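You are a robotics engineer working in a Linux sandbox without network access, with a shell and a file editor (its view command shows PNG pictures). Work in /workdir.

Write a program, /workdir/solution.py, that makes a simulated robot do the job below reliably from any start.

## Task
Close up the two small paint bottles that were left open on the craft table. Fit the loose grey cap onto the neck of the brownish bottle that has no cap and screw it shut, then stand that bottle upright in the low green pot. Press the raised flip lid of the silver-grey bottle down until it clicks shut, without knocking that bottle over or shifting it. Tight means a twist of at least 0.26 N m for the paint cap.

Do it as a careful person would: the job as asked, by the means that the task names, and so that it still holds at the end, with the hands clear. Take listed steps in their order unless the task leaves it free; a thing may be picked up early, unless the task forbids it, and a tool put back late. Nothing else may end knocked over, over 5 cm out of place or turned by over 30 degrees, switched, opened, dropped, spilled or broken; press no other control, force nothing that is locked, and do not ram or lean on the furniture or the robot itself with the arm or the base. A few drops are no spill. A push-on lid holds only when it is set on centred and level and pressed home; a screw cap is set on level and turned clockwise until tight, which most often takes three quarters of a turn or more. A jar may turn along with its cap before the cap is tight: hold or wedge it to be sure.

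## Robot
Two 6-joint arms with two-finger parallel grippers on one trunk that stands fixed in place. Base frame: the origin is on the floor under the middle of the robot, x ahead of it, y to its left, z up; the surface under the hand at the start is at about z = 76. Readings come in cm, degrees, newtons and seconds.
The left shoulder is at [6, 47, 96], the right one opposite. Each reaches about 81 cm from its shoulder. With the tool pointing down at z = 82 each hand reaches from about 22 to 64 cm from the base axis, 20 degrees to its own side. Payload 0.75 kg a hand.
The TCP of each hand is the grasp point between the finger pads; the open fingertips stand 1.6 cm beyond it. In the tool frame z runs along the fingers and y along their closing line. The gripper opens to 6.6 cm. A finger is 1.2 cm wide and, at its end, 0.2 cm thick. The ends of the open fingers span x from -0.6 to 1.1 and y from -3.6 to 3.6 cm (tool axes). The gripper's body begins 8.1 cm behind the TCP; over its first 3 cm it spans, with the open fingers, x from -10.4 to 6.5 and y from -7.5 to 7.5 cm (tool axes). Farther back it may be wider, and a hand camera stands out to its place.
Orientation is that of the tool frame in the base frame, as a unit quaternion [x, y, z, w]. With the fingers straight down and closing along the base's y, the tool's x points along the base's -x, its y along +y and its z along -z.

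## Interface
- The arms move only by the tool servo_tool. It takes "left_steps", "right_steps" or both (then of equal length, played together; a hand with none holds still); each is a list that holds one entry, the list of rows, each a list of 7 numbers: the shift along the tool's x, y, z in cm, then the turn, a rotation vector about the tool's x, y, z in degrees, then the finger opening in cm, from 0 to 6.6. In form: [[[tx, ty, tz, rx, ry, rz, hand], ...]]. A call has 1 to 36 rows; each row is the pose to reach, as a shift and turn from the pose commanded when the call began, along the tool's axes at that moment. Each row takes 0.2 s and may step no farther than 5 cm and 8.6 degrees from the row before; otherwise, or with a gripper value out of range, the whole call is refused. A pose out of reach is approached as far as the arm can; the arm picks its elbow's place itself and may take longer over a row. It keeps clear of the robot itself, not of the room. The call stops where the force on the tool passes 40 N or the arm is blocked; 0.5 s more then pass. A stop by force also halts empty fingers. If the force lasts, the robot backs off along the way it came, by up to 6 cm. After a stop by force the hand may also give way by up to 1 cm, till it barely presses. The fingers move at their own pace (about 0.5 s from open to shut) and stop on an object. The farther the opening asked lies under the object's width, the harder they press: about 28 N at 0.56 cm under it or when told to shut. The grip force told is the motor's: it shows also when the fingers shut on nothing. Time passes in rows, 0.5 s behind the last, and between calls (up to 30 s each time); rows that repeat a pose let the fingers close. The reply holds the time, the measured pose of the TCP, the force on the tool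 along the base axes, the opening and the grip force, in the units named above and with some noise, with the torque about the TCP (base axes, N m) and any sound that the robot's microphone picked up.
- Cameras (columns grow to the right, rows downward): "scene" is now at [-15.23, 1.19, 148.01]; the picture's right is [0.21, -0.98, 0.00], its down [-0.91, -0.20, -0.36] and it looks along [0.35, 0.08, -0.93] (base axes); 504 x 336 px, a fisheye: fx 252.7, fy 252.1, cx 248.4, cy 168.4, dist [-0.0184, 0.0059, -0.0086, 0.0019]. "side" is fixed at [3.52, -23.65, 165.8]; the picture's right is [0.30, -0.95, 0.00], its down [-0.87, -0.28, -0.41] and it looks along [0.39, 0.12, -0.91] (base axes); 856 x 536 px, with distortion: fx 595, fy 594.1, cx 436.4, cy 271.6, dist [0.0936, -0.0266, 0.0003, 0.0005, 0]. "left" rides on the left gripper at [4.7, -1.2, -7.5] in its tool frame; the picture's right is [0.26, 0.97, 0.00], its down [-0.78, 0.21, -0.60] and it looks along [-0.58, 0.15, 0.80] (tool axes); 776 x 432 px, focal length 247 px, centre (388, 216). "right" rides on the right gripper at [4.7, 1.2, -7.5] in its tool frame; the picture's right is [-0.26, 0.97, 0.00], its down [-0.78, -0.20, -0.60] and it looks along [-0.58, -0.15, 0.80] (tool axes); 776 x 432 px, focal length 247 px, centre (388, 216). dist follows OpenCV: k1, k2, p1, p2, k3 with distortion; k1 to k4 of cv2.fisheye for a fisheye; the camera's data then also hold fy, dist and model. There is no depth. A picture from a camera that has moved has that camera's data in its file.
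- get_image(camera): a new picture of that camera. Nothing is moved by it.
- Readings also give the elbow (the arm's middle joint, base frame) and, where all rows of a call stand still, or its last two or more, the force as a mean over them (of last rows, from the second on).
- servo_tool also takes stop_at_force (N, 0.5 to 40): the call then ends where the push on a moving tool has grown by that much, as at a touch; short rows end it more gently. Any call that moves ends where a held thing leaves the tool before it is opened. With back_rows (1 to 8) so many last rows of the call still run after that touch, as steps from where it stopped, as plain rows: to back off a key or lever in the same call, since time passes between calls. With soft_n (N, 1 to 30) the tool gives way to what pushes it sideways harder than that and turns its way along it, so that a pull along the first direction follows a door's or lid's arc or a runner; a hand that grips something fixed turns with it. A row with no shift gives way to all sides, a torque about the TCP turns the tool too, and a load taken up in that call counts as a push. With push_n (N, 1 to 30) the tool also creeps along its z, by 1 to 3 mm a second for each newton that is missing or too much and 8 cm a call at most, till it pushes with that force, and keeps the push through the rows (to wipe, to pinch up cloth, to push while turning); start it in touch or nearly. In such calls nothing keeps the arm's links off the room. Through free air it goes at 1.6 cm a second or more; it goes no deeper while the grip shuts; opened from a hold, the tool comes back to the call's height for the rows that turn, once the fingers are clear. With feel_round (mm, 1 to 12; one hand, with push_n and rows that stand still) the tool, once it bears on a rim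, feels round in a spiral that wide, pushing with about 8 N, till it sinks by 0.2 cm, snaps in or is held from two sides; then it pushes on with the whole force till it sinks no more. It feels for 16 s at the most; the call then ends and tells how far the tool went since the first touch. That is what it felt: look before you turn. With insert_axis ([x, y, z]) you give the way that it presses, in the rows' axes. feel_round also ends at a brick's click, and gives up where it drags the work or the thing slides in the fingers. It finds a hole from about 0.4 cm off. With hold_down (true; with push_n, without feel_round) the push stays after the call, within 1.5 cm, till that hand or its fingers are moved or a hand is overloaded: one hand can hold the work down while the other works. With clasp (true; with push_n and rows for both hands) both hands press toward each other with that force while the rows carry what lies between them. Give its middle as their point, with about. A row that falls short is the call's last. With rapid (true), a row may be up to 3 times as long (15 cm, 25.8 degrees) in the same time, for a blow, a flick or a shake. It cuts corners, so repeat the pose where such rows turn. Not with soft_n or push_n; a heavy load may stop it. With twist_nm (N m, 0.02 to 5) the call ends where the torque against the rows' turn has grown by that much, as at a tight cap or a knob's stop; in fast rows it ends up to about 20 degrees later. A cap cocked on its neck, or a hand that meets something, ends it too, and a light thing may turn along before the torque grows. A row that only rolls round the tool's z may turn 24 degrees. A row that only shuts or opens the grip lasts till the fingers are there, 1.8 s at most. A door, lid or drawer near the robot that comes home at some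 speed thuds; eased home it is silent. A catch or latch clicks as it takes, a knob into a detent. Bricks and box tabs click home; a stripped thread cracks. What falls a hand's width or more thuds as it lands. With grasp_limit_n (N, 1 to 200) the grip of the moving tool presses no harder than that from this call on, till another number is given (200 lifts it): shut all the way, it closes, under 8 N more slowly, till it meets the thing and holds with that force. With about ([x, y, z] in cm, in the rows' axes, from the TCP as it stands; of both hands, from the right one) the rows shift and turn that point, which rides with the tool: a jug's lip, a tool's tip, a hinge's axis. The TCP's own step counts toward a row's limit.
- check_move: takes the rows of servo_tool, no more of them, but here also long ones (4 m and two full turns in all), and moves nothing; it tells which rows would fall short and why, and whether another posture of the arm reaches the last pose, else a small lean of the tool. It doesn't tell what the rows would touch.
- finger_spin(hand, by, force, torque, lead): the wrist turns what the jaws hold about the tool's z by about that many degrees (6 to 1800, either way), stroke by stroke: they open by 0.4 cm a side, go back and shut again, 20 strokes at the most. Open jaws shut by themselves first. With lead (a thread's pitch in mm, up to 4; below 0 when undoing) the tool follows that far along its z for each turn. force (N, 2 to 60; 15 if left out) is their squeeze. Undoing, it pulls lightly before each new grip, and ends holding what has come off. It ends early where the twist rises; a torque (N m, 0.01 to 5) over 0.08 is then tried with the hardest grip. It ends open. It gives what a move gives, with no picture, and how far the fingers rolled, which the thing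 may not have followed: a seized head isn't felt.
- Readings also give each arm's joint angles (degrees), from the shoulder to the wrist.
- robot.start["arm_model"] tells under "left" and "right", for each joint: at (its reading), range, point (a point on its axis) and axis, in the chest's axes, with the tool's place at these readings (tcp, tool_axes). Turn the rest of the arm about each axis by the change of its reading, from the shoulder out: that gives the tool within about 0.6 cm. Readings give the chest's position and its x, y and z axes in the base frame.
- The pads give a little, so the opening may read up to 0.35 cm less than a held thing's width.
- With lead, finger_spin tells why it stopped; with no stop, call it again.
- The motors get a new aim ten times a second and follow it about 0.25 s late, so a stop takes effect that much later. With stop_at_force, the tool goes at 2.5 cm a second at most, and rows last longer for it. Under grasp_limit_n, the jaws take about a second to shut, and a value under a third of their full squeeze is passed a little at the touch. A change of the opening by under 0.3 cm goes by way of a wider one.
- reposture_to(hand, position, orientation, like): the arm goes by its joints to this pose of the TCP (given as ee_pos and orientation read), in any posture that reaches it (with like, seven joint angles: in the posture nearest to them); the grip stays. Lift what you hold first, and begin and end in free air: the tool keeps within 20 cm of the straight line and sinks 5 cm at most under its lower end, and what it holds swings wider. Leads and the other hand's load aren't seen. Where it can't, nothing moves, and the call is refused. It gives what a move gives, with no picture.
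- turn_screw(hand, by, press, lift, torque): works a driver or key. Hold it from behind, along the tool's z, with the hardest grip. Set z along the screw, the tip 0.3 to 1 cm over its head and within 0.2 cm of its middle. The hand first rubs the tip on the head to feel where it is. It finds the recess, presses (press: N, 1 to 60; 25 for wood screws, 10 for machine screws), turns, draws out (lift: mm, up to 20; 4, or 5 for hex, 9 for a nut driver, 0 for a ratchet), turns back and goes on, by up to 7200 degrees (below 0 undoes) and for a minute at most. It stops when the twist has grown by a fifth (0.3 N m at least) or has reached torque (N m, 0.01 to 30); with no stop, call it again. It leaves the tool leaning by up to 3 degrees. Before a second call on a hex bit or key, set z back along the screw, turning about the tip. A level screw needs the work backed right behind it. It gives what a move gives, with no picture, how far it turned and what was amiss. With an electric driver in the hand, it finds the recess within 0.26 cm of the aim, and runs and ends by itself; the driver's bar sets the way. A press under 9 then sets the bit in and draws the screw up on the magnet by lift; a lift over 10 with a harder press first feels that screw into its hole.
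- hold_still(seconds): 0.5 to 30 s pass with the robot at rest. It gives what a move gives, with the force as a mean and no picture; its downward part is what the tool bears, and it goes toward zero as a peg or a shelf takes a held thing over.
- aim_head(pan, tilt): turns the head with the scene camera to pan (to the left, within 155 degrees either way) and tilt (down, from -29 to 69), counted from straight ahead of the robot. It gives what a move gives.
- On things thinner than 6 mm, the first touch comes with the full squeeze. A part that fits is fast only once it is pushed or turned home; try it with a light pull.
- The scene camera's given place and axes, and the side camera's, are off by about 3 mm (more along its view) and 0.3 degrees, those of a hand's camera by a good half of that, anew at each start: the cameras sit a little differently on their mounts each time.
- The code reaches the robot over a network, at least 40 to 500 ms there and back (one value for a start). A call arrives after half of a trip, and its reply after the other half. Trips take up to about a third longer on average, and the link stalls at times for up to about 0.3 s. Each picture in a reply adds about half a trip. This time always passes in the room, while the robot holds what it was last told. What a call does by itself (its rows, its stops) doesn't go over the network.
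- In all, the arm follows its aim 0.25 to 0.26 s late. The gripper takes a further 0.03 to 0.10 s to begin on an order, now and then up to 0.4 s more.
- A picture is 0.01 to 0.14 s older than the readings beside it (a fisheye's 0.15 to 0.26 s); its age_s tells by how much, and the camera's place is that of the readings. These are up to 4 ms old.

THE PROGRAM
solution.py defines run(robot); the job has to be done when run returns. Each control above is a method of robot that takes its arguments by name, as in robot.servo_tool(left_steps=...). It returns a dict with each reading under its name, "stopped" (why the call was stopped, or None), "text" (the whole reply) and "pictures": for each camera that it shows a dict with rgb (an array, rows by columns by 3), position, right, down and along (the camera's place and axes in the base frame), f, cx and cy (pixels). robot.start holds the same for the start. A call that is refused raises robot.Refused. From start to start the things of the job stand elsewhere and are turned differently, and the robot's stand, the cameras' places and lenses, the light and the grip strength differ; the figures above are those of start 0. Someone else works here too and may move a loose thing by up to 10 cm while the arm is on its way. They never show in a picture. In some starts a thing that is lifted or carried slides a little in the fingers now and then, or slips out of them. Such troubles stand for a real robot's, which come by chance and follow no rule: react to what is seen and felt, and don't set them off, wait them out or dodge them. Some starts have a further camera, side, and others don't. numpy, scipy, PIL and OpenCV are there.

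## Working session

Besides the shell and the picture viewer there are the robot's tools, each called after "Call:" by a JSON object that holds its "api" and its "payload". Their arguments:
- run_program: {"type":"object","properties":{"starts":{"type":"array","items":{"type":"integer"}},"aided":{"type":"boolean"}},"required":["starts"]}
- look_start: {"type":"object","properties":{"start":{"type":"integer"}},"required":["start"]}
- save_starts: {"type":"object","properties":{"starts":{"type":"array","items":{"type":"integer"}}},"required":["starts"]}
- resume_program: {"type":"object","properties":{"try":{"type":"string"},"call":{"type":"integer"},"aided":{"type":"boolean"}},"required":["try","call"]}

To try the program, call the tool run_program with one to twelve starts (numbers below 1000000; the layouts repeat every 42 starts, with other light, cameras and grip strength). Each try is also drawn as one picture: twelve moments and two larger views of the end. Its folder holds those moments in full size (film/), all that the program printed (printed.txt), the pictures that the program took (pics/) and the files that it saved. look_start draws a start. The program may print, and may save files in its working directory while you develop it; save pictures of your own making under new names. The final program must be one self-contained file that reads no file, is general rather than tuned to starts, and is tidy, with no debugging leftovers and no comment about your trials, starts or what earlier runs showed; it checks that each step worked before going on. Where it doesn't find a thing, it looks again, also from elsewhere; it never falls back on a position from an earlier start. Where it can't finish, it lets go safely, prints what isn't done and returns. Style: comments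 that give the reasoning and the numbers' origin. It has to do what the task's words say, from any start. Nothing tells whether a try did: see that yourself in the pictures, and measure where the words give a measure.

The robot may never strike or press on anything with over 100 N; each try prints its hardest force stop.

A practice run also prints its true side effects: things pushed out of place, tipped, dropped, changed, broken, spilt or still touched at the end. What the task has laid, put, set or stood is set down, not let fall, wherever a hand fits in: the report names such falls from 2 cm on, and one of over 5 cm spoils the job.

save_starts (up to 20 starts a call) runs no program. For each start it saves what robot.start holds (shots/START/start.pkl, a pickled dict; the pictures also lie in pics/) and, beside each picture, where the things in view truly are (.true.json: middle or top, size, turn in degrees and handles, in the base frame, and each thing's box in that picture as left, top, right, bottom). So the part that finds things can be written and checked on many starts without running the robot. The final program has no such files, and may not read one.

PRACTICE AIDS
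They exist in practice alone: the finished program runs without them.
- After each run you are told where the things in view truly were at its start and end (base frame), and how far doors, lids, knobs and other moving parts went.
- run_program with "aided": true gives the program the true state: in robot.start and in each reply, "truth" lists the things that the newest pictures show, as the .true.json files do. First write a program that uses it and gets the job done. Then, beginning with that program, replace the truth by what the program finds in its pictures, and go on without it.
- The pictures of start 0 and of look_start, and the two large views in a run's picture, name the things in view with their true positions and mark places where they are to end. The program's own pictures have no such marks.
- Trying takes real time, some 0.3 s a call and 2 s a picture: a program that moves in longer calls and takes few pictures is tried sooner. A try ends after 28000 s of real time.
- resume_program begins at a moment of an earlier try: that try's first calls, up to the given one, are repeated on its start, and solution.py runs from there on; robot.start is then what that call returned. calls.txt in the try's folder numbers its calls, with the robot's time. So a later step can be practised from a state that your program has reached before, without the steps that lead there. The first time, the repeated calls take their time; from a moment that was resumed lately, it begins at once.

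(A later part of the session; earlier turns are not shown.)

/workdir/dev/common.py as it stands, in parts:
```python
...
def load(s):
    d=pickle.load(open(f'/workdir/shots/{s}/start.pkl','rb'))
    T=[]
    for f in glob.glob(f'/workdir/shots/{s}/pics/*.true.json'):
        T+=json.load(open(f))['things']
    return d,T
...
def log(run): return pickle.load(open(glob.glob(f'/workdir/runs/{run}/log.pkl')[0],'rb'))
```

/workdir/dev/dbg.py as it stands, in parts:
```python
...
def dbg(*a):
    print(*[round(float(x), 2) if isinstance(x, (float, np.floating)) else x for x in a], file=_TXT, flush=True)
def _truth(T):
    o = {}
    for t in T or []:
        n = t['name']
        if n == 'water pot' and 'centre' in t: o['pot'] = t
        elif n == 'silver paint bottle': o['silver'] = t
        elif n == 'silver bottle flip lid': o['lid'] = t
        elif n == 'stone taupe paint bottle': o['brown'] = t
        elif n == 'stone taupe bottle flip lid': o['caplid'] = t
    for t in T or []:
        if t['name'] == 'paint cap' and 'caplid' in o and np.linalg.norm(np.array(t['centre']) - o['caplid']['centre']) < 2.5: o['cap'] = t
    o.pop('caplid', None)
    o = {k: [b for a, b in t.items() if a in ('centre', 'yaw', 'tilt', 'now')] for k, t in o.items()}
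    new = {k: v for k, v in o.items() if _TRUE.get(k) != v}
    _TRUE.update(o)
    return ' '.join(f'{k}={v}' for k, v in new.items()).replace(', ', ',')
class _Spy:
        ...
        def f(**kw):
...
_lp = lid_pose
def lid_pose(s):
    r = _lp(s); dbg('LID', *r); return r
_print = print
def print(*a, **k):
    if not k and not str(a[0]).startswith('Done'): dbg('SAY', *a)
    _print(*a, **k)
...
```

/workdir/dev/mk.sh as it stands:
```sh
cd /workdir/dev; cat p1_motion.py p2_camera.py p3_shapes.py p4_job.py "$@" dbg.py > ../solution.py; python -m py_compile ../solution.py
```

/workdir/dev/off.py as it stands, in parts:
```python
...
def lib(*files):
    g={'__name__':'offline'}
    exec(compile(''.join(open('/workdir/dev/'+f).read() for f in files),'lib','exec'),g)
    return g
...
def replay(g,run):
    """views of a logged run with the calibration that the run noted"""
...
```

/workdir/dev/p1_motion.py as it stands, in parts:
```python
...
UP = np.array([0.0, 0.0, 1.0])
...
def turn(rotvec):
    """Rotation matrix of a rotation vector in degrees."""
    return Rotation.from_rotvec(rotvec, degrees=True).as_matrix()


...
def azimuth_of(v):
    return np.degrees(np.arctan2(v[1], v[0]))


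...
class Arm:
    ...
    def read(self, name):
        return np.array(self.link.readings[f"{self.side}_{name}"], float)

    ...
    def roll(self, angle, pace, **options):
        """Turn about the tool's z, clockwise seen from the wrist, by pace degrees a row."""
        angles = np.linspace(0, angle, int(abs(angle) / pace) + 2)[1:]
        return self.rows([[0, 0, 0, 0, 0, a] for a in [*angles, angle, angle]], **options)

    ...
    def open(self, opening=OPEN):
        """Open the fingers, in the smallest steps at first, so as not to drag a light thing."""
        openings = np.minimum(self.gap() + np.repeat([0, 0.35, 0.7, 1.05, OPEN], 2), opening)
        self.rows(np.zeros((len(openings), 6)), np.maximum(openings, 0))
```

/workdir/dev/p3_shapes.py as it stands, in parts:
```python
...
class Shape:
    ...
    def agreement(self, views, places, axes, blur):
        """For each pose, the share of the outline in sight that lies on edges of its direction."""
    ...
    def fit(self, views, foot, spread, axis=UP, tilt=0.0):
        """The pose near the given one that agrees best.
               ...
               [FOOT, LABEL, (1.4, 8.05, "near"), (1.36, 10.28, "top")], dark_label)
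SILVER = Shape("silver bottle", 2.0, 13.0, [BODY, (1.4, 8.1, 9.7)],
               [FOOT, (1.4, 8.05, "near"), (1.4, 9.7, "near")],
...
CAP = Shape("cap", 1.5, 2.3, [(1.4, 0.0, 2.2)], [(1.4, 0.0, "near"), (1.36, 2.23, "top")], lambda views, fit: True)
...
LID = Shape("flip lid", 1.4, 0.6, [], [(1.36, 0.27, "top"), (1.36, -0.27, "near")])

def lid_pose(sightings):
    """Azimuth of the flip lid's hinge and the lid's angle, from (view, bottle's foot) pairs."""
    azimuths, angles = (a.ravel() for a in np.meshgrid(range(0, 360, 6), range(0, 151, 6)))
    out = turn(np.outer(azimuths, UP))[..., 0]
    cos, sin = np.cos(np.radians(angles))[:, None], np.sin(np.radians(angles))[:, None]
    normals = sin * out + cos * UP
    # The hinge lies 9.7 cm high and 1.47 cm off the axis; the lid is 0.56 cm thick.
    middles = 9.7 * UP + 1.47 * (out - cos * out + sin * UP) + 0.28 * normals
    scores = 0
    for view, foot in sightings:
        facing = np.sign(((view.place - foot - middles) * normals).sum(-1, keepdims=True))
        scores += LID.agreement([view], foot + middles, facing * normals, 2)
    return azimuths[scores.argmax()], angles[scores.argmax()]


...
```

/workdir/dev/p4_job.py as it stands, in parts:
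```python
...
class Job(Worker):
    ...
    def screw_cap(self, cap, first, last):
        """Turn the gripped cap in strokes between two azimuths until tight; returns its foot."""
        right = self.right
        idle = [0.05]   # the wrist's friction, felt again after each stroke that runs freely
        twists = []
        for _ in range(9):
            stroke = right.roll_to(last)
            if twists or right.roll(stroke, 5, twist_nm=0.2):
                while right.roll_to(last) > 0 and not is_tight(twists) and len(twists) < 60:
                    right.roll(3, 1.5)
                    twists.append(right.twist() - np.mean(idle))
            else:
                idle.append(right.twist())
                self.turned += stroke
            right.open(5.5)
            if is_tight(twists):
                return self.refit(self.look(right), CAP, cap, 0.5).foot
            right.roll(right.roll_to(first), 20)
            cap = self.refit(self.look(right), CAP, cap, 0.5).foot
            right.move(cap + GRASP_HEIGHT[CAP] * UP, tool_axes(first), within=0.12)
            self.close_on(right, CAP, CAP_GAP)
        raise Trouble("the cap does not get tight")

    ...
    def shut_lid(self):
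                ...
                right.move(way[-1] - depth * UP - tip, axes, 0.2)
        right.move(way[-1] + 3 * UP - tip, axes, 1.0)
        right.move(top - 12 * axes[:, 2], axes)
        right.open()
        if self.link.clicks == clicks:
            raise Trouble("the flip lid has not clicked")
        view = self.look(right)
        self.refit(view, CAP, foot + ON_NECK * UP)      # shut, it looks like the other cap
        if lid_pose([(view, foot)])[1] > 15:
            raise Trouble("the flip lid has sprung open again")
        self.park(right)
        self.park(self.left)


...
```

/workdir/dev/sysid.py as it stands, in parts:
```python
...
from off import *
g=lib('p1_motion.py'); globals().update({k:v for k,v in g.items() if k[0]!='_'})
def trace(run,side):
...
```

```bash
cd /workdir && for f in off.py show.py sum.py moved.py tight.py caplid.py; do echo "--- $f"; cat dev/$f; done; ls runs; du -sh runs; df -h /workdir | tail -1; nproc; free -g
```

```text
--- off.py
import sys,os
os.environ['OMP_NUM_THREADS']='1'
sys.path.insert(0,'/workdir/dev')
from common import *
def lib(*files):
    g={'__name__':'offline'}
    exec(compile(''.join(open('/workdir/dev/'+f).read() for f in files),'lib','exec'),g)
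    return g
class FakeRobot:
    def __init__(s,start): s.start=start
def replay(g,run):
    """views of a logged run with the calibration that the run noted"""
    Lg=log(run); link=g['Link'](FakeRobot(Lg[0][2])); arms={s:g['Arm'](link,s) for s in('left','right')}
    cal=[l[2] for l in Lg if l[0]=='note' and l[1]=='calib']
    if cal: arms['left'].offset,arms['left'].mount,arms['right'].offset,arms['right'].mount=map(np.array,cal[-1])
    V={};n=0;tag=''
    for name,kw,r in Lg[1:]:
        if name=='note':
            if kw=='tag': tag=r
            continue
        n+=1
        if name=='get_image':
            c=kw['camera']
            if c in arms: v=V[n]=g['View'](r['pictures'][c],arms[c]); v.truth=r.get('truth'); v.n=n; v.tag=tag
        elif 't' in r: link.readings=r
    return arms,V
--- show.py
# show.py RUN cols width n[:x0,y0,x1,y1] ...   pictures by dbg call number -> /tmp/m.png
import sys
sys.path.insert(0,'/workdir/dev')
from common import *
cols,w=int(sys.argv[1]),int(sys.argv[2]);ims=[];P={}
for a in sys.argv[3:]:
    if 'start' in a:
        run=a;P=[None]+[l for l in log(a)[1:] if l[0]!='note'];continue
    n,*c=a.split(':');l=P[int(n)];im=np.ascontiguousarray(l[2]['pictures'][l[1]['camera']]['rgb'][...,::-1])
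    if c:
        x0,y0,x1,y1=map(int,c[0].split(','));im=im[y0:y1,x0:x1]
    im=cv2.resize(im,(w,int(im.shape[0]*w/im.shape[1])),interpolation=cv2.INTER_CUBIC if w>im.shape[1] else cv2.INTER_AREA)
    cv2.putText(im,run+' #'+n,(3,14),0,.5,(0,255,0),1);ims.append(im)
h=max(i.shape[0] for i in ims)
ims=[np.pad(i,((0,h-i.shape[0]),(0,0),(0,0))) for i in ims]
while len(ims)%cols: ims.append(ims[0]*0)
cv2.imwrite('/tmp/m.png',np.vstack([np.hstack(ims[i:i+cols]) for i in range(0,len(ims),cols)]))
--- sum.py
# one line per try: troubles, lowest fit scores, in-hand slides, things that jumped
import sys,re,os
for run in sys.argv[1:]:
    if not os.path.exists(run+'/dbg.txt'): continue
    L=open(run+'/dbg.txt').read().split('\n');out=[];n=0;low={}
    for l in L:
        m=re.match(r'  #(\d+)',l)
        if m: n=int(m[1])
        if l.startswith('!!') and not(out and out[-1].startswith(f'#{n} !!')): out.append(f'#{n} '+l[:110])
        m=re.match(r"FIT (.*?) 1 \[.*?\] d \[(.*?)\](?: lean \[(.*?)\])? score (.*)",l)
        if m:
            d=max(abs(float(x)) for x in m[2].split());le=max(abs(float(x)) for x in (m[3] or '0').split())
            if d>(.3 if m[3] else .8) or le>4 or float(m[4])<.42: out.append(f'#{n} {m[1]} d={d} lean={le} s={m[4]}')
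        if 'Error' in l or l.startswith('SAY'): out.append(l[:150])
    print(os.path.basename(run),n,' | '.join(out))
--- moved.py
import sys,re,os,ast,numpy as np
for run in sys.argv[1:]:
    if not os.path.exists(run+'/dbg.txt'): continue
    last={};g=6.6;out=[];pg=6.6
    for l in open(run+'/dbg.txt'):
        m=re.match(r'  #\d+ r .* g (\S+) ',l)
        if m: pg,g=g,float(m[1])
        for k,v in re.findall(r'(\w+)=\[(\[.*?\])',l):
            p=np.array(ast.literal_eval(v))
            if k in last and np.linalg.norm(p-last[k])>1.0 and g>4 and k!='lid': out.append(f'{l.split()[0]} {k} {last[k]}->{p}')
            last[k]=p
    if out: print(os.path.basename(run),' | '.join(out))
--- tight.py
import sys,re
sys.path.insert(0,'/workdir/dev')
from common import *
def yaws(T):
    b=[t for t in T if t['name']=='stone taupe paint bottle']
    if not b: return None
    c=[t for t in T if t['name']=='paint cap' and np.hypot(*(np.array(t['centre'])-b[0]['centre'])[:2])<1]
    return (c[0]['yaw'],b[0]['yaw']) if c else None
for run in sys.argv[1:]:
    run=os.path.basename(run);tag='';out=[];on=False;y0=None;idle=[]
    for name,kw,r in log(run)[1:]:
        if name=='note':
            if kw=='tag': tag=r
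            continue
        y=yaws(r.get('truth') or [])
        if 'feel_round' in kw: y0=y
        if tag in('screw_cap','tighten') and 't' in r:
            if r['stopped']: on=True
            if on and r['right_finger_gap']<3:
                out.append(f"{r['right_wrist_torque'][2]:.2f}"[1:]+(f"/{(y0[0]-y0[1]-y[0]+y[1]-180)%360+180:.0f}/{(y0[1]-y[1]+180)%360-180:.0f}" if y else ''));G=r['left_gripper_force'],r['right_gripper_force']
    print(run,G,' '.join(out))
--- caplid.py
import sys
sys.path.insert(0,'/workdir/dev')
from common import *
for run in sys.argv[1:]:
    run=os.path.basename(run);tag='';out=[];n=0
    for name,kw,r in log(run)[1:]:
        if name=='note':
            if kw=='tag': tag=r
            continue
        n+=1
        b=[t for t in r.get('truth',[]) if t['name']=='stone taupe bottle flip lid']
        if b and 't' in r and b[0]['now']>.7: out.append(f"#{n} {tag[:5]} {b[0]['now']} g{r['right_finger_gap']}"+('T' if 'twist_nm' in kw else ''))
    print(run,' '.join(out[:9]))
003_start0
004_start0
004_start1
004_start2
005_start0
006_start0
006_start3
007_start0
008_start0
009_start0
010_start0
011_start0
012_start0
013_start0
013_start1
014_start0
014_start1
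015_start2
015_start3
015_start4
015_start5
017_start14
018_start6
018_start7
018_start8
018_start9
019_start10
019_start11
019_start12
019_start13
019_start14
019_start15
020_start6
021_start6
022_start16
022_start17
022_start18
022_start19
022_start20
022_start21
023_start22
023_start23
2.3G	runs
/dev/vda        252G  3.9G   78G   5% /
2
               total        used        free      shared  buff/cache   available
Mem:               3           0           2           0           0           3
Swap:              0           0           0
```

View /workdir/start0/pics/000_side.png

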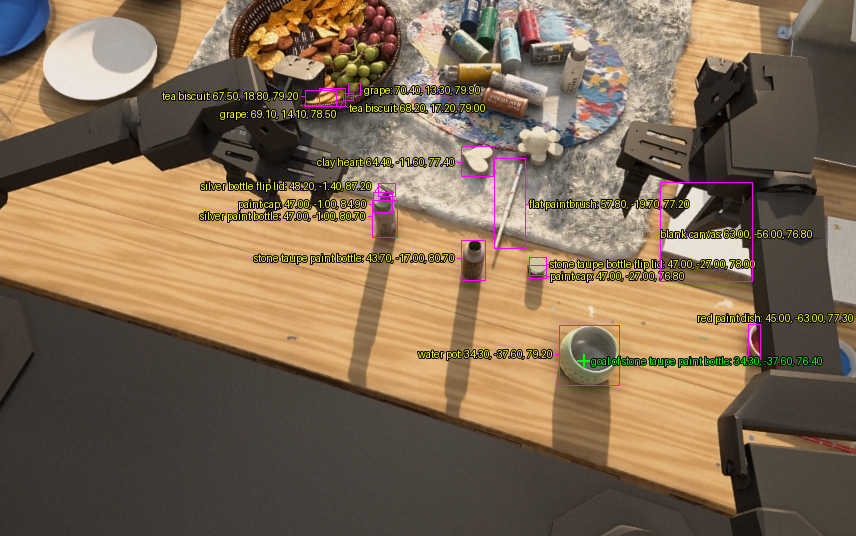

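```bash
cd /workdir && cat > /tmp/l1.py <<'E'
import sys
sys.path.insert(0,'/workdir/dev')
from off import *
g=lib('p1_motion.py','p2_camera.py','p3_shapes.py');globals().update({k:v for k,v in g.items() if not k.startswith('__')})
def lid_scores(sightings,azs):
    azimuths, angles = (a.ravel() for a in np.meshgrid(azs, range(0, 151, 6)))
    out = turn(np.outer(azimuths, UP))[..., 0]
    cos, sin = np.cos(np.radians(angles))[:, None], np.sin(np.radians(angles))[:, None]
    normals = sin * out + cos * UP
    middles = 9.7 * UP + 1.47 * (out - cos * out + sin * UP) + 0.28 * normals
    scores = 0
    for view, foot in sightings:
        facing = np.sign(((view.place - foot - middles) * normals).sum(-1, keepdims=True))
        scores += LID.agreement([view], foot + middles, facing * normals, 2)
    return scores.reshape(26,-1).max(1)
import re
for run in sys.argv[1:]:
    run=os.path.basename(run)
    try: arms,V=replay(g,run)
    except Exception as e: print(run,'fail',e); continue
    L=log(run)
    fits=[l[2] for l in L if l[0]=='note' and l[1]=='fit']
    az=[int(l.split()[1]) for l in open(f'runs/{run}/dbg.txt') if l.startswith('LID')]
    if not az: continue
    vs=[v for v in V.values() if v.arm.side=='right'][-2:]
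    foot=[f for f in fits if f[0]=='silver bottle'][-1][6][0]
    o=[]
    for v in vs:
        s=lid_scores([(v,foot)],[az[0]])
        o.append(f"ang {s.argmax()*6} {s.max():.2f} shut {s[0]:.2f} open {s[5:].max():.2f} CAP {CAP.fit([v],foot+8.05*UP,0.4).score:.2f}")
    print(run,az[0],' || '.join(o))
E
python /tmp/l1.py runs/018* runs/019* runs/021* runs/022*
```

```text
018_start6 342 ang 72 0.54 shut 0.29 open 0.54 CAP 0.43 || ang 0 0.55 shut 0.55 open 0.03 CAP 0.71
018_start7 348 ang 72 0.51 shut 0.32 open 0.51 CAP 0.44 || ang 0 0.61 shut 0.61 open 0.19 CAP 0.72
018_start8 342 ang 66 0.56 shut 0.24 open 0.56 CAP 0.46 || ang 0 0.60 shut 0.60 open 0.08 CAP 0.74
018_start9 342 ang 72 0.54 shut 0.29 open 0.54 CAP 0.43 || ang 0 0.60 shut 0.60 open 0.21 CAP 0.68
019_start10 342 ang 66 0.50 shut 0.27 open 0.50 CAP 0.47 || ang 0 0.61 shut 0.61 open 0.13 CAP 0.70
019_start11 342 ang 72 0.59 shut 0.33 open 0.59 CAP 0.49 || ang 0 0.60 shut 0.60 open 0.38 CAP 0.72
019_start12 342 ang 66 0.52 shut 0.27 open 0.52 CAP 0.47 || ang 0 0.60 shut 0.60 open 0.13 CAP 0.65
019_start13 342 ang 72 0.52 shut 0.26 open 0.52 CAP 0.42 || ang 6 0.57 shut 0.54 open 0.12 CAP 0.67
019_start14 342 ang 72 0.50 shut 0.33 open 0.50 CAP 0.47 || ang 6 0.60 shut 0.53 open 0.16 CAP 0.73
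019_start15 342 ang 66 0.49 shut 0.31 open 0.49 CAP 0.41 || ang 0 0.58 shut 0.58 open 0.09 CAP 0.63
022_start16 342 ang 72 0.58 shut 0.33 open 0.58 CAP 0.46 || ang 0 0.56 shut 0.56 open 0.32 CAP 0.75
022_start17 342 ang 72 0.58 shut 0.23 open 0.58 CAP 0.43 || ang 0 0.63 shut 0.63 open 0.23 CAP 0.73
022_start18 342 ang 66 0.51 shut 0.30 open 0.51 CAP 0.44 || ang 0 0.63 shut 0.63 open 0.28 CAP 0.73
022_start19 342 ang 72 0.60 shut 0.35 open 0.60 CAP 0.44 || ang 0 0.58 shut 0.58 open 0.12 CAP 0.66
022_start20 342 ang 72 0.52 shut 0.29 open 0.52 CAP 0.46 || ang 0 0.56 shut 0.56 open 0.14 CAP 0.75
022_start21 342 ang 66 0.48 shut 0.26 open 0.48 CAP 0.49 || ang 0 0.59 shut 0.59 open 0.20 CAP 0.77
```

```bash
cd /workdir && awk '/>> set_cap_on/,/>> stand_in_pot/' runs/023_start22/dbg.txt | cut -c1-230 | head -90; ls runs/023_start22; python dev/caplid.py runs/022* runs/019*
```

```text
>> set_cap_on 
  #78 r p [47.08, -21.78, 79.38] q6 2.5 F [8.5, 5.1, -2.1] Tz 0.01 g 2.62 29.9    cap=[[46.7,-22.0,78.3],180.0,0]
  #79 r p [47.5, -21.79, 89.24] q6 1.8 F [8.6, 5.5, -0.1] Tz -0.01 g 2.62 30.1    cap=[[47.1,-21.9,88.2],-180.0,0]
  #80 r p [38.19, -10.22, 89.57] q6 74.2 F [-6.9, -7.6, -2.4] Tz 0.05 g 2.62 29.6    cap=[[37.7,-10.2,88.5],126.0,0]
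  #81 pic right 
FIT cap 1 [38.13 -9.9  87.89] d [0.06 0.16 0.01] lean [-0.85  1.02] score 0.79
FIT bottle's neck 1 [35.16 -8.94 76.1 ] d [-0.02 -0.01 -0.01] score 0.76
  #82 r p [35.29, -9.3, 88.03] q6 77.0 F [2.6, 3.0, -2.2] Tz 0.05 g 2.62 30.0    cap=[[34.7,-9.2,87.0],126.0,0]
  #83 r p [35.17, -9.29, 88.05] q6 77.0 F [10.2, 14.3, 0.1] Tz -0.02 g 2.62 29.7    
  #84 r p [35.27, -9.27, 88.41] q6 76.9 F [6.9, 8.6, 0.2] Tz -0.03 g 2.62 29.7    cap=[[34.8,-9.2,87.4],126.0,0]
  #85 r p [35.22, -9.22, 87.76] q6 77.1 F [-1.1, -1.9, -2.2] Tz -0.02 g 2.62 29.7    cap=[[34.7,-9.1,86.8],126.0,0]
  #86 r p [35.18, -9.3, 87.84] q6 76.6 F [0.7, 1.0, 1.4] Tz -0.01 g 2.62 29.6    cap=[[34.7,-9.2,86.8],126.0,0]
  #87 r p [35.28, -9.23, 87.43] q6 76.8 F [-3.0, -3.1, -1.8] Tz -0.03 g 2.62 29.7    cap=[[34.8,-9.2,86.4],126.0,0]
  #88 r p [35.26, -9.28, 87.4] q6 77.0 F [5.3, 8.4, -0.1] Tz 0.02 g 2.62 29.6    cap=[[34.7,-9.2,86.4],126.0,0]
  #89 r p [35.25, -9.37, 87.4] q6 77.0 F [4.1, 4.1, -1.4] Tz -0.03 g 2.62 30.1    cap=[[34.7,-9.3,86.4],126.0,0]
  #90 r p [35.42, -9.09, 86.18] q6 78.0 F [-1.4, -2.7, 1.8] Tz -0.05 g 2.62 30.5 {'push_n': 8, 'feel_round': 3} d): it sank and bears again, or is held from two sides; the commanded po {'the right tool went since the first touch':
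>> screw_cap   
  #91 r p [35.35, -9.14, 86.11] q6 165.2 F [-2.1, -3.5, 0.9] Tz 0.1 g 2.62 30.0 {'twist_nm': 0.2}   brown=[[35.2,-8.9,80.7],18.0,1] cap=[[35.2,-9.0,85.1],39.0,1]
  #92 r p [35.32, -9.02, 86.11] q6 165.6 F [-4.9, -7.0, 0.3] Tz -0.03 g 5.5 0.1    brown=[[35.1,-9.0,80.7],18.0,1] cap=[[35.1,-9.1,85.1],39.0,1]
  #93 r p [35.4, -9.08, 86.14] q6 67.9 F [-6.4, -8.2, -1.8] Tz 0.01 g 5.5 0.0    
  #94 pic right 
FIT cap 1 [35.53 -8.79 84.49] d [ 0.12 -0.01 -0.01] score 0.72
  #95 r p [35.5, -9.08, 86.1] q6 66.8 F [-3.5, -5.1, -1.8] Tz 0.04 g 5.5 0.1    brown=[[35.0,-9.0,80.7],18.0,1]
  #96 r p [35.63, -9.06, 86.14] q6 66.4 F [-0.8, -0.6, -0.3] Tz -0.01 g 5.5 0.0    
  #97 r p [35.61, -9.07, 86.16] q6 66.5 F [-4.0, -5.9, 0.0] Tz 0.03 g 2.62 30.1    cap=[[35.0,-9.1,85.1],39.0,1]
  #98 r p [35.53, -9.13, 86.1] q6 164.7 F [-1.1, -0.4, 0.8] Tz 0.07 g 2.61 30.1 {'twist_nm': 0.2}   brown=[[35.3,-8.9,80.8],18.0,0] cap=[[35.3,-8.9,85.1],-59.0,0]
  #99 r p [35.75, -9.12, 86.1] q6 164.5 F [0.1, -1.6, -2.3] Tz 0.02 g 5.5 0.0    brown=[[34.8,-9.1,80.8],18.0,4] cap=[[34.7,-8.9,85.1],-59.0,4]
  #100 r p [35.58, -9.06, 86.14] q6 66.7 F [-0.9, -2.1, -2.7] Tz 0.03 g 5.5 0.1    brown=[[34.9,-9.1,80.8],18.0,4]
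  #101 pic right 
FIT cap 1 [35.04 -8.52 84.56] d [-0.5   0.27  0.07] score 0.56
  #102 r p [35.12, -8.89, 85.99] q6 67.4 F [2.3, 2.6, -1.6] Tz -0.03 g 5.5 0.1    
  #103 r p [35.03, -8.63, 86.33] q6 67.6 F [1.2, 0.7, -2.4] Tz -0.04 g 5.5 0.1    
  #104 r p [35.0, -8.76, 86.17] q6 67.3 F [0.0, 0.9, -3.9] Tz 0.05 g 5.5 0.0    
  #105 r p [35.11, -8.8, 86.19] q6 67.4 F [0.3, -1.0, -4.2] Tz 0.01 g 5.5 0.0    
  #106 r p [35.12, -8.81, 86.21] q6 67.4 F [3.8, 5.4, -0.1] Tz -0.03 g 2.68 30.1    cap=[[34.8,-8.8,85.1],-59.0,4]
  #107 r p [35.2, -8.81, 86.33] q6 164.8 F [-1.5, -3.0, 0.0] Tz 0.17 g 2.71 30.0 {'twist_nm': 0.2}   brown=[[35.0,-9.1,80.8],18.0,3] cap=[[34.9,-8.8,85.1],-156.0,3]
  #108 r p [35.11, -8.78, 86.33] q6 165.4 F [5.6, 6.0, -0.7] Tz -0.07 g 5.54 0.1   {'heard': 'click'} cap=[[34.9,-8.9,85.1],-156.0,3]
  #109 r p [35.16, -8.77, 86.34] q6 67.3 F [5.5, 7.8, -1.0] Tz 0.0 g 5.54 0.1    brown=[[35.0,-9.0,80.8],18.0,3] cap=[[34.9,-8.9,85.0],-156.0,3]
  #110 pic right 
FIT cap 1 [35.29 -8.53 84.44] d [ 0.26 -0.   -0.12] score 0.67
  #111 r p [35.3, -8.76, 86.52] q6 67.2 F [-4.3, -6.2, -2.1] Tz 0.01 g 5.54 0.1    cap=[[34.9,-8.8,85.0],-156.0,3]
  #112 r p [35.35, -8.68, 86.28] q6 66.8 F [5.2, 8.3, 1.6] Tz -0.04 g 5.54 0.0    
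  #113 r p [35.31, -8.78, 86.14] q6 67.2 F [-1.0, -2.0, -0.3] Tz 0.02 g 5.54 0.0    
  #114 r p [35.32, -8.78, 86.15] q6 67.2 F [-2.6, -3.9, 0.2] Tz 0.0 g 2.67 30.5    
  #115 r p [35.42, -8.83, 86.14] q6 131.1 F [2.5, 3.8, 0.2] Tz -0.19 g 2.67 30.5 {'twist_nm': 0.2} d): the torque grew by the amount asked; the commanded pose is now the m  brown=[[35.0,-9.0,80.8],17.0,3] cap=[[35.1,-8.8,85.0],140
  #116 r p [35.41, -8.83, 86.13] q6 131.6 F [-0.4, -0.2, -0.1] Tz 0.31 g 2.67 29.6    cap=[[35.1,-8.8,85.0],139.0,3]
  #117 r p [35.34, -8.8, 86.13] q6 135.8 F [0.8, 1.4, 0.3] Tz 0.06 g 2.67 30.0    brown=[[34.9,-8.9,80.8],14.0,3] cap=[[35.0,-8.7,85.0],135.0,3]
  #118 r p [35.3, -8.75, 86.13] q6 138.5 F [-0.9, -0.1, 0.2] Tz 0.08 g 2.67 30.1    brown=[[34.8,-8.8,80.8],12.0,3] cap=[[35.0,-8.7,85.0],133.0,3]
  #119 r p [35.26, -8.72, 86.15] q6 141.4 F [-1.3, -0.2, 0.1] Tz 0.14 g 2.67 30.1    brown=[[34.8,-8.8,80.8],9.0,3] cap=[[35.0,-8.6,85.0],130.0,3]
  #120 r p [35.23, -8.68, 86.15] q6 143.8 F [-2.5, -2.2, -0.5] Tz 0.2 g 2.67 29.9    brown=[[34.8,-8.7,80.8],7.0,3] cap=[[34.9,-8.6,85.0],127.0,3]
  #121 r p [35.18, -8.63, 86.14] q6 147.0 F [-7.4, -8.1, 0.3] Tz 0.15 g 2.67 30.2    brown=[[34.7,-8.7,80.8],3.0,2] cap=[[34.9,-8.6,85.0],124.0,3]
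  #122 r p [35.21, -8.55, 86.15] q6 149.4 F [-0.7, 2.8, 1.0] Tz 0.32 g 2.67 29.5    brown=[[34.8,-8.6,80.8],2.0,2] cap=[[34.9,-8.5,85.0],122.0,2]
  #123 r p [35.2, -8.54, 86.15] q6 152.6 F [-3.7, -1.8, -1.1] Tz 0.35 g 2.67 29.9    brown=[[34.8,-8.5,80.8],0.0,2] cap=[[34.9,-8.5,85.0],119.0,2]
  #124 r p [35.19, -8.54, 86.15] q6 155.5 F [-5.2, -2.6, -0.1] Tz 0.32 g 2.67 29.9    brown=[[34.8,-8.5,80.8],-2.0,2] cap=[[34.9,-8.5,85.0],116.0,2]
  #125 r p [35.2, -8.57, 86.15] q6 158.1 F [-3.8, -1.8, -0.5] Tz 0.49 g 2.67 29.9    brown=[[34.8,-8.5,80.8],-3.0,2] cap=[[34.9,-8.5,85.0],114.0,2]
  #126 r p [35.19, -8.59, 86.15] q6 160.8 F [-3.8, -2.5, 1.1] Tz 0.53 g 2.67 29.8    cap=[[34.9,-8.5,85.0],112.0,2]
  #127 r p [35.1, -8.6, 86.16] q6 164.6 F [2.0, 5.1, 0.1] Tz 0.3 g 2.67 29.7    brown=[[34.7,-8.4,80.8],-6.0,2] cap=[[34.8,-8.5,85.0],108.0,2]
  #128 r p [35.03, -8.54, 86.16] q6 168.1 F [3.4, 7.5, 2.2] Tz 0.23 g 2.67 30.3    brown=[[34.7,-8.3,80.8],-9.0,2] cap=[[34.8,-8.5,85.0],105.0,2]
  #129 r p [35.34, -8.77, 86.15] q6 168.6 F [1.0, 2.1, 0.5] Tz -0.05 g 5.47 0.0    brown=[[34.8,-8.3,80.8],-9.0,3] cap=[[34.9,-8.5,85.0],106.0,3]
  #130 r p [35.41, -8.83, 86.15] q6 67.7 F [-5.4, -7.7, -1.8] Tz -0.11 g 5.47 0.0    
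  #131 pic right 
FIT cap 1 [35.39 -8.25 84.3 ] d [ 0.1   0.27 -0.14] score 0.57
  #132 r p [35.38, -8.48, 85.8] q6 67.1 F [-1.9, -3.2, -1.6] Tz 0.0 g 5.47 0.1    brown=[[34.7,-8.3,80.8],-9.0,3]
  #133 r p [35.39, -8.5, 85.81] q6 67.4 F [7.4, 10.8, -0.2] Tz 0.02 g 5.47 0.0    
  #134 r p [35.4, -8.55, 85.82] q6 67.2 F [5.0, 7.5, -2.2] Tz -0.02 g 5.47 0.0    
  #135 r p [35.44, -8.51, 86.05] q6 67.5 F [4.5, 6.8, -1.9] Tz 0.0 g 5.47 0.0    
  #136 r p [35.41, -8.49, 86.06] q6 67.4 F [8.6, 12.4, 0.2] Tz -0.02 g 2.75 29.8    cap=[[34.9,-8.5,85.0],105.0,3]
  #137 r p [35.38, -8.49, 86.08] q6 69.2 F [4.7, 6.4, -0.3] Tz 0.26 g 2.75 30.1    brown=[[34.7,-8.3,80.8],-10.0,3] cap=[[34.8,-8.5,85.0],104.0,3]
  #138 r p [35.36, -8.48, 86.09] q6 71.7 F [1.1, 0.1, -0.1] Tz 0.4 g 2.73 30.1    brown=[[34.6,-8.2,80.8],-12.0,4] cap=[[34.8,-8.5,85.0],102.0,4]
  #139 r p [35.4, -8.52, 86.09] q6 74.5 F [6.1, 6.3, 0.6] Tz 0.45 g 2.71 29.6    brown=[[34.6,-8.2,80.8],-13.0,4] cap=[[34.8,-8.5,85.0],101.0,4]
  #140 r p [35.47, -8.58, 86.08] q6 77.9 F [9.2, 10.8, 0.1] Tz 0.38 g 2.68 28.5    
  #141 r p [35.44, -8.62, 86.08] q6 80.4 F [3.1, 2.5, 0.6] Tz 0.44 g 2.67 27.8    brown=[[34.5,-8.3,80.8],-13.0,4] cap=[[34.7,-8.5,85.0],101.0,4]
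  #142 r p [35.49, -8.66, 86.09] q6 83.4 F [3.4, 2.8, 0.4] Tz 0.43 g 2.66 27.4    brown=[[34.6,-8.3,80.8],-13.0,4]
  #143 r p [35.51, -8.7, 86.12] q6 86.1 F [0.2, -0.1, 1.1] Tz 0.57 g 2.66 27.8    brown=[[34.6,-8.3,80.8],-13.0,3] cap=[[34.7,-8.4,85.0],101.0,3]
  #144 r p [35.38, -8.57, 86.12] q6 88.1 F [-1.0, -2.9, -4.3] Tz 0.02 g 5.44 0.1   {'heard': 'click'} 
  #145 pic right 
FIT cap 1 [35.12 -8.19 84.37] d [-0.28  0.07  0.07] score 0.62
>> park right
  #146 r p [35.38, -8.46, 86.18] q6 88.0 F [-2.3, -2.3, -3.6] Tz 0.05 g 6.45 0.0    
  #147 r p [35.45, -8.64, 92.65] q6 88.2 F [1.2, 0.9, -1.8] Tz 0.03 g 6.45 0.0    
  #148 r p [32.21, -38.6, 98.16] q6 11.1 F [6.0, 3.3, 4.2] Tz 0.0 g 6.45 0.0    
>> park left
  #149 l p [35.22, -8.72, 81.66] q6 2.7 F [-0.2, 1.2, 0.4] Tz 0.07 g 6.58 0.0    brown=[[34.5,-8.1,80.7],-12.0,0] cap=[[34.5,-8.1,84.9],102.0,0]
  #150 l p [32.91, -4.32, 82.34] q6 2.9 F [3.4, -4.7, -6.0] Tz 0.03 g 6.58 0.0    
  #151 l p [31.05, -0.78, 86.25] q6 3.0 F [1.4, -1.8, -4.7] Tz -0.02 g 6.58 0.0    
  #152 l p [30.85, -0.58, 94.26] q6 3.0 F [1.4, -5.4, -0.7] Tz -0.04 g 6.58 0.2    
  #153 l p [29.77, 25.94, 100.21] q6 3.2 F [-0.4, 0.2, -2.2] Tz 0.02 g 6.58 0.0    
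>> stand_in_pot
calls.txt
dbg.txt
film
film.png
log.pkl
pics
printed.txt
solution.py
022_start16 
022_start17 #96 screw 2.3 g2.74T
022_start18 #99 screw 2.3 g2.74T
022_start19 
022_start20 #98 screw 1.3 g2.72T
022_start21 #95 screw 1.6 g2.75T
019_start10 #100 screw 2.0 g2.77T
019_start11 
019_start12 #115 screw 3.0 g2.74T
019_start13 #110 screw 2.9 g2.75T
019_start14 #100 screw 2.0 g2.75T
019_start15 #92 screw 1.0 g2.71T
```

```bash
cd /workdir && python dev/caplid.py runs/023*; awk '/^LID/,0' runs/022_start17/dbg.txt | cut -c1-200 | head -30;  awk '/^LID/,0' runs/022_start19/dbg.txt | cut -c1-200 | head -30; grep -n "lid" runs/023_start22/printed.txt | head; python - <<'E'
import json
T=json.load(open('/workdir/shots/0/pics/000_side.true.json')) if False else None
import glob
f=glob.glob('/workdir/shots/0/**/*side*.true.json',recursive=True)[0]
T=json.load(open(f))
for t in (T if isinstance(T,list) else T.get('things',[])):
    if 'lid' in t['name'] or 'cap' in t['name']: print(t)
E
```

```text
LID 342 68 0.57
  #152 r p [41.04, -2.02, 91.98] q6 3.0 F [3.1, 2.8, 0.8] Tz -0.08 g 0.0 26.3    
  #153 r p [49.56, 3.22, 92.88] q6 -2.6 F [-4.9, -5.8, -2.5] Tz -0.01 g 0.0 25.8    lid=[[48.3,3.8,87.2],70.0]
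  #154 r p [49.55, 3.22, 89.12] q6 -2.7 F [10.8, 13.5, 2.8] Tz -0.02 g 0.0 25.9    
  #155 r p [46.35, 4.14, 88.18] q6 2.4 F [6.0, 7.4, -4.2] Tz 0.01 g 0.0 25.6   {'heard': 'click'} lid=[[47.1,4.1,86.0],-0.0] silver=[[47.1,4.2,80.7],-180.0,0]
  #156 r p [46.17, 4.32, 89.25] q6 1.7 F [8.0, 11.1, -0.7] Tz -0.02 g 0.0 26.0    
  #157 r p [45.73, 4.48, 88.59] q6 3.0 F [14.6, 19.5, -0.2] Tz -0.02 g 0.0 26.1    
  #158 r p [45.45, 4.36, 91.56] q6 3.0 F [-2.6, -2.8, -4.8] Tz -0.01 g 0.0 25.2    
  #159 r p [42.13, -0.61, 94.24] q6 1.7 F [8.4, 12.3, 0.6] Tz -0.04 g 0.0 26.1    
  #160 r p [42.15, -0.63, 94.27] q6 2.0 F [9.0, 11.6, 1.6] Tz -0.04 g 6.59 0.0    
  #161 pic right 
FIT silver bottle 1 [47.    4.24 76.3 ] d [ 0.03  0.14 -0.02] score 0.43
LID2 1 [[ 0.63  0.54  0.42  0.32  0.13  0.02 -0.02 -0.01  0.01  0.07  0.09  0.15  0.2   0.23  0.18  0.09  0.06  0.02  0.04  0.07]]
>> park right
  #162 r p [32.47, -38.24, 97.94] q6 11.1 F [3.1, 1.9, 0.3] Tz 0.01 g 6.59 0.0    lid=[[47.1,4.2,86.0],-0.0]
>> park left
  #163 l p [48.69, 6.56, 82.64] q6 4.4 F [-0.8, 0.0, -0.9] Tz 0.05 g 6.59 0.1    
  #164 l p [45.35, 10.17, 83.28] q6 4.2 F [0.8, 0.8, -4.2] Tz -0.03 g 6.59 0.1    
  #165 l p [42.27, 13.13, 86.79] q6 4.1 F [0.4, 0.5, -6.2] Tz -0.04 g 6.59 0.0    
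  #166 l p [40.95, 11.17, 94.98] q6 4.6 F [7.0, -5.2, -0.5] Tz -0.08 g 6.59 0.1    
  #167 l p [29.76, 25.41, 100.44] q6 5.2 F [4.4, -5.7, 4.3] Tz -0.04 g 6.59 0.1    
cpu 36.34
LID 342 68 0.55
  #184 r p [46.16, -7.28, 92.01] q6 3.6 F [0.3, -1.5, 0.6] Tz 0.01 g 0.0 15.8    
  #185 r p [54.69, -2.23, 92.63] q6 -3.1 F [-10.1, -8.4, -3.1] Tz -0.07 g 0.0 16.3    
  #186 r p [55.02, -2.54, 92.49] q6 -2.5 F [-11.3, -9.2, -4.0] Tz -0.05 g 0.0 16.4    
  #187 r p [55.05, -2.64, 92.42] q6 -3.1 F [-4.0, -2.8, -3.5] Tz -0.02 g 0.0 16.6    
  #188 r p [55.03, -2.72, 92.49] q6 -3.0 F [1.5, 0.2, -4.9] Tz -0.05 g 0.0 15.5    
  #189 r p [54.98, -2.52, 93.23] q6 -2.1 F [6.7, 5.7, -3.0] Tz -0.01 g 0.0 15.8    
  #190 r p [54.99, -2.32, 90.53] q6 -3.3 F [2.6, 1.6, 0.7] Tz 0.03 g 0.0 16.2    
  #191 r p [54.82, -2.6, 88.92] q6 -3.3 F [-11.2, -9.1, -1.9] Tz -0.05 g 0.0 15.8    
  #192 r p [51.88, -1.69, 88.03] q6 1.7 F [8.0, 6.6, -2.6] Tz 0.05 g 0.0 16.1   {'heard': 'click'} lid=[[52.0,-1.0,86.0],-0.0]
  #193 r p [51.61, -1.46, 89.11] q6 1.4 F [-3.8, -2.4, -5.0] Tz 0.03 g 0.0 16.8    
  #194 r p [51.09, -1.18, 88.52] q6 2.6 F [-2.8, -2.5, -4.2] Tz 0.01 g 0.0 16.5    
  #195 r p [51.08, -1.35, 91.41] q6 2.1 F [7.2, 7.4, -3.5] Tz 0.02 g 0.0 16.0    
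  #196 r p [47.16, -5.84, 94.19] q6 2.1 F [5.2, 5.2, -2.6] Tz 0.01 g 0.0 15.9    
  #197 r p [47.11, -5.79, 94.24] q6 1.9 F [0.7, 1.7, -4.3] Tz -0.03 g 6.56 0.0    
  #198 pic right 
FIT silver bottle 1 [51.79 -0.6  76.43] d [-0.07 -0.04  0.07] score 0.38
LID2 1 [[ 0.58  0.53  0.4   0.31  0.13  0.01 -0.02 -0.05  0.03  0.02 -0.01  0.05  0.08  0.01 -0.03 -0.04 -0.03 -0.03 -0.04 -0.03]]
>> park right
  #199 r p [31.8, -38.28, 98.35] q6 11.1 F [-4.1, 0.5, -2.4] Tz 0.0 g 6.56 0.0    
>> park left
  #200 l p [50.96, -0.96, 82.56] q6 -1.4 F [2.2, -2.4, -0.1] Tz -0.04 g 6.6 0.0    lid=[[51.9,-1.0,86.0],-0.0]
  #201 l p [47.43, 2.65, 82.79] q6 -1.3 F [1.4, -2.4, -5.1] Tz 0.1 g 6.6 0.0    
  #202 l p [44.75, 5.52, 87.01] q6 -1.2 F [0.3, -2.1, -4.9] Tz 0.08 g 6.6 0.0    
  #203 l p [45.44, 5.5, 94.6] q6 -1.9 F [3.0, -4.1, -2.2] Tz 0.02 g 6.6 0.0    
  #204 l p [30.1, 25.49, 100.26] q6 -0.3 F [-4.9, 2.6, -6.5] Tz -0.02 g 6.6 0.0    
cpu 35.17
3:Done: shutting the silver bottle's flip lid
{'name': 'silver bottle flip lid', 'centre': [48.2, -1.4, 87.2], 'handles': [[47.8, -1.3, 88.6]], 'moves': 'turns', 'axis': [0.3, 0.95, 0.0], 'pivot': [48.4, -1.5, 85.7], 'now': 70.0, 'shut_open': [0.0, 150.0], 'box': [378, 183, 395, 196]}
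{'name': 'paint cap', 'centre': [47.0, -1.0, 84.9], 'size': [2.8, 2.8, 1.6], 'yaw': 180.0, 'tilt': 0, 'foot_top_z': [84.0, 85.7], 'box': [373, 192, 392, 212]}
{'name': 'stone taupe bottle flip lid', 'centre': [47.0, -27.0, 78.0], 'handles': [[45.5, -26.7, 78.1]], 'moves': 'turns', 'axis': [0.19, 0.98, 0.0], 'pivot': [48.4, -27.3, 77.7], 'now': -0.0, 'shut_open': [0.0, 150.0], 'box': [529, 257, 546, 275]}
{'name': 'paint cap', 'centre': [47.0, -27.0, 76.8], 'size': [2.8, 2.8, 1.6], 'yaw': 180.0, 'tilt': 0, 'foot_top_z': [76.0, 77.6], 'box': [527, 265, 546, 278]}Traceback (most recent call last):
  File "/workdir/dev/caplid.py", line 6, in <module>
    for name,kw,r in log(run)[1:]:
                     ~~~^^^^^
  File "/workdir/dev/common.py", line 75, in log
    def log(run): return pickle.load(open(glob.glob(f'/workdir/runs/{run}/log.pkl')[0],'rb'))
                         ~~~~~~~~~~~^^^^^^^^^^^^^^^^^^^^^^^^^^^^^^^^^^^^^^^^^^^^^^^^^^^^^^^^^
EOFError: Ran out of input
```

```bash
cd /workdir && python - <<'E'
import re
p='dev/p3_shapes.py';s=open(p).read()
s=s.replace('''def lid_pose(sightings):
    """Azimuth of the flip lid's hinge and the lid's angle, from (view, bottle's foot) pairs."""
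    azimuths, angles = (a.ravel() for a in np.meshgrid(range(0, 360, 6), range(0, 151, 6)))''','''def lid_pose(sightings, azimuths=range(0, 360, 6)):
    """Azimuth of the flip lid's hinge and the lid's angle, from (view, bottle's foot) pairs."""
    azimuths, angles = (a.ravel() for a in np.meshgrid(azimuths, range(0, 151, 6)))''')
open(p,'w').write(s)
p='dev/dbg.py';s=open(p).read()
s=s.replace('''def lid_pose(s):
    r = _lp(s);''','''def lid_pose(*s):
    r = _lp(*s);''')
s=s.replace("    o.pop('caplid', None)\n","    if 'caplid' in o: o['caplid'] = {'now': round(o['caplid']['now'])}\n")
open(p,'w').write(s)
p='dev/p4_job.py';s=open(p).read()
s=s.replace("right.roll(stroke, 5, twist_nm=0.2)","right.roll(stroke, 5, twist_nm=0.2, push_n=4)").replace("right.roll(3, 1.5)","right.roll(3, 1.5, push_n=4)")
s=s.replace("lid_pose([(view, foot)])[1] > 15","lid_pose([(view, foot)], [azimuth_of(hinge)])[1] > 15")
open(p,'w').write(s)
E
sh dev/mk.sh
```

```text
(no output)
```

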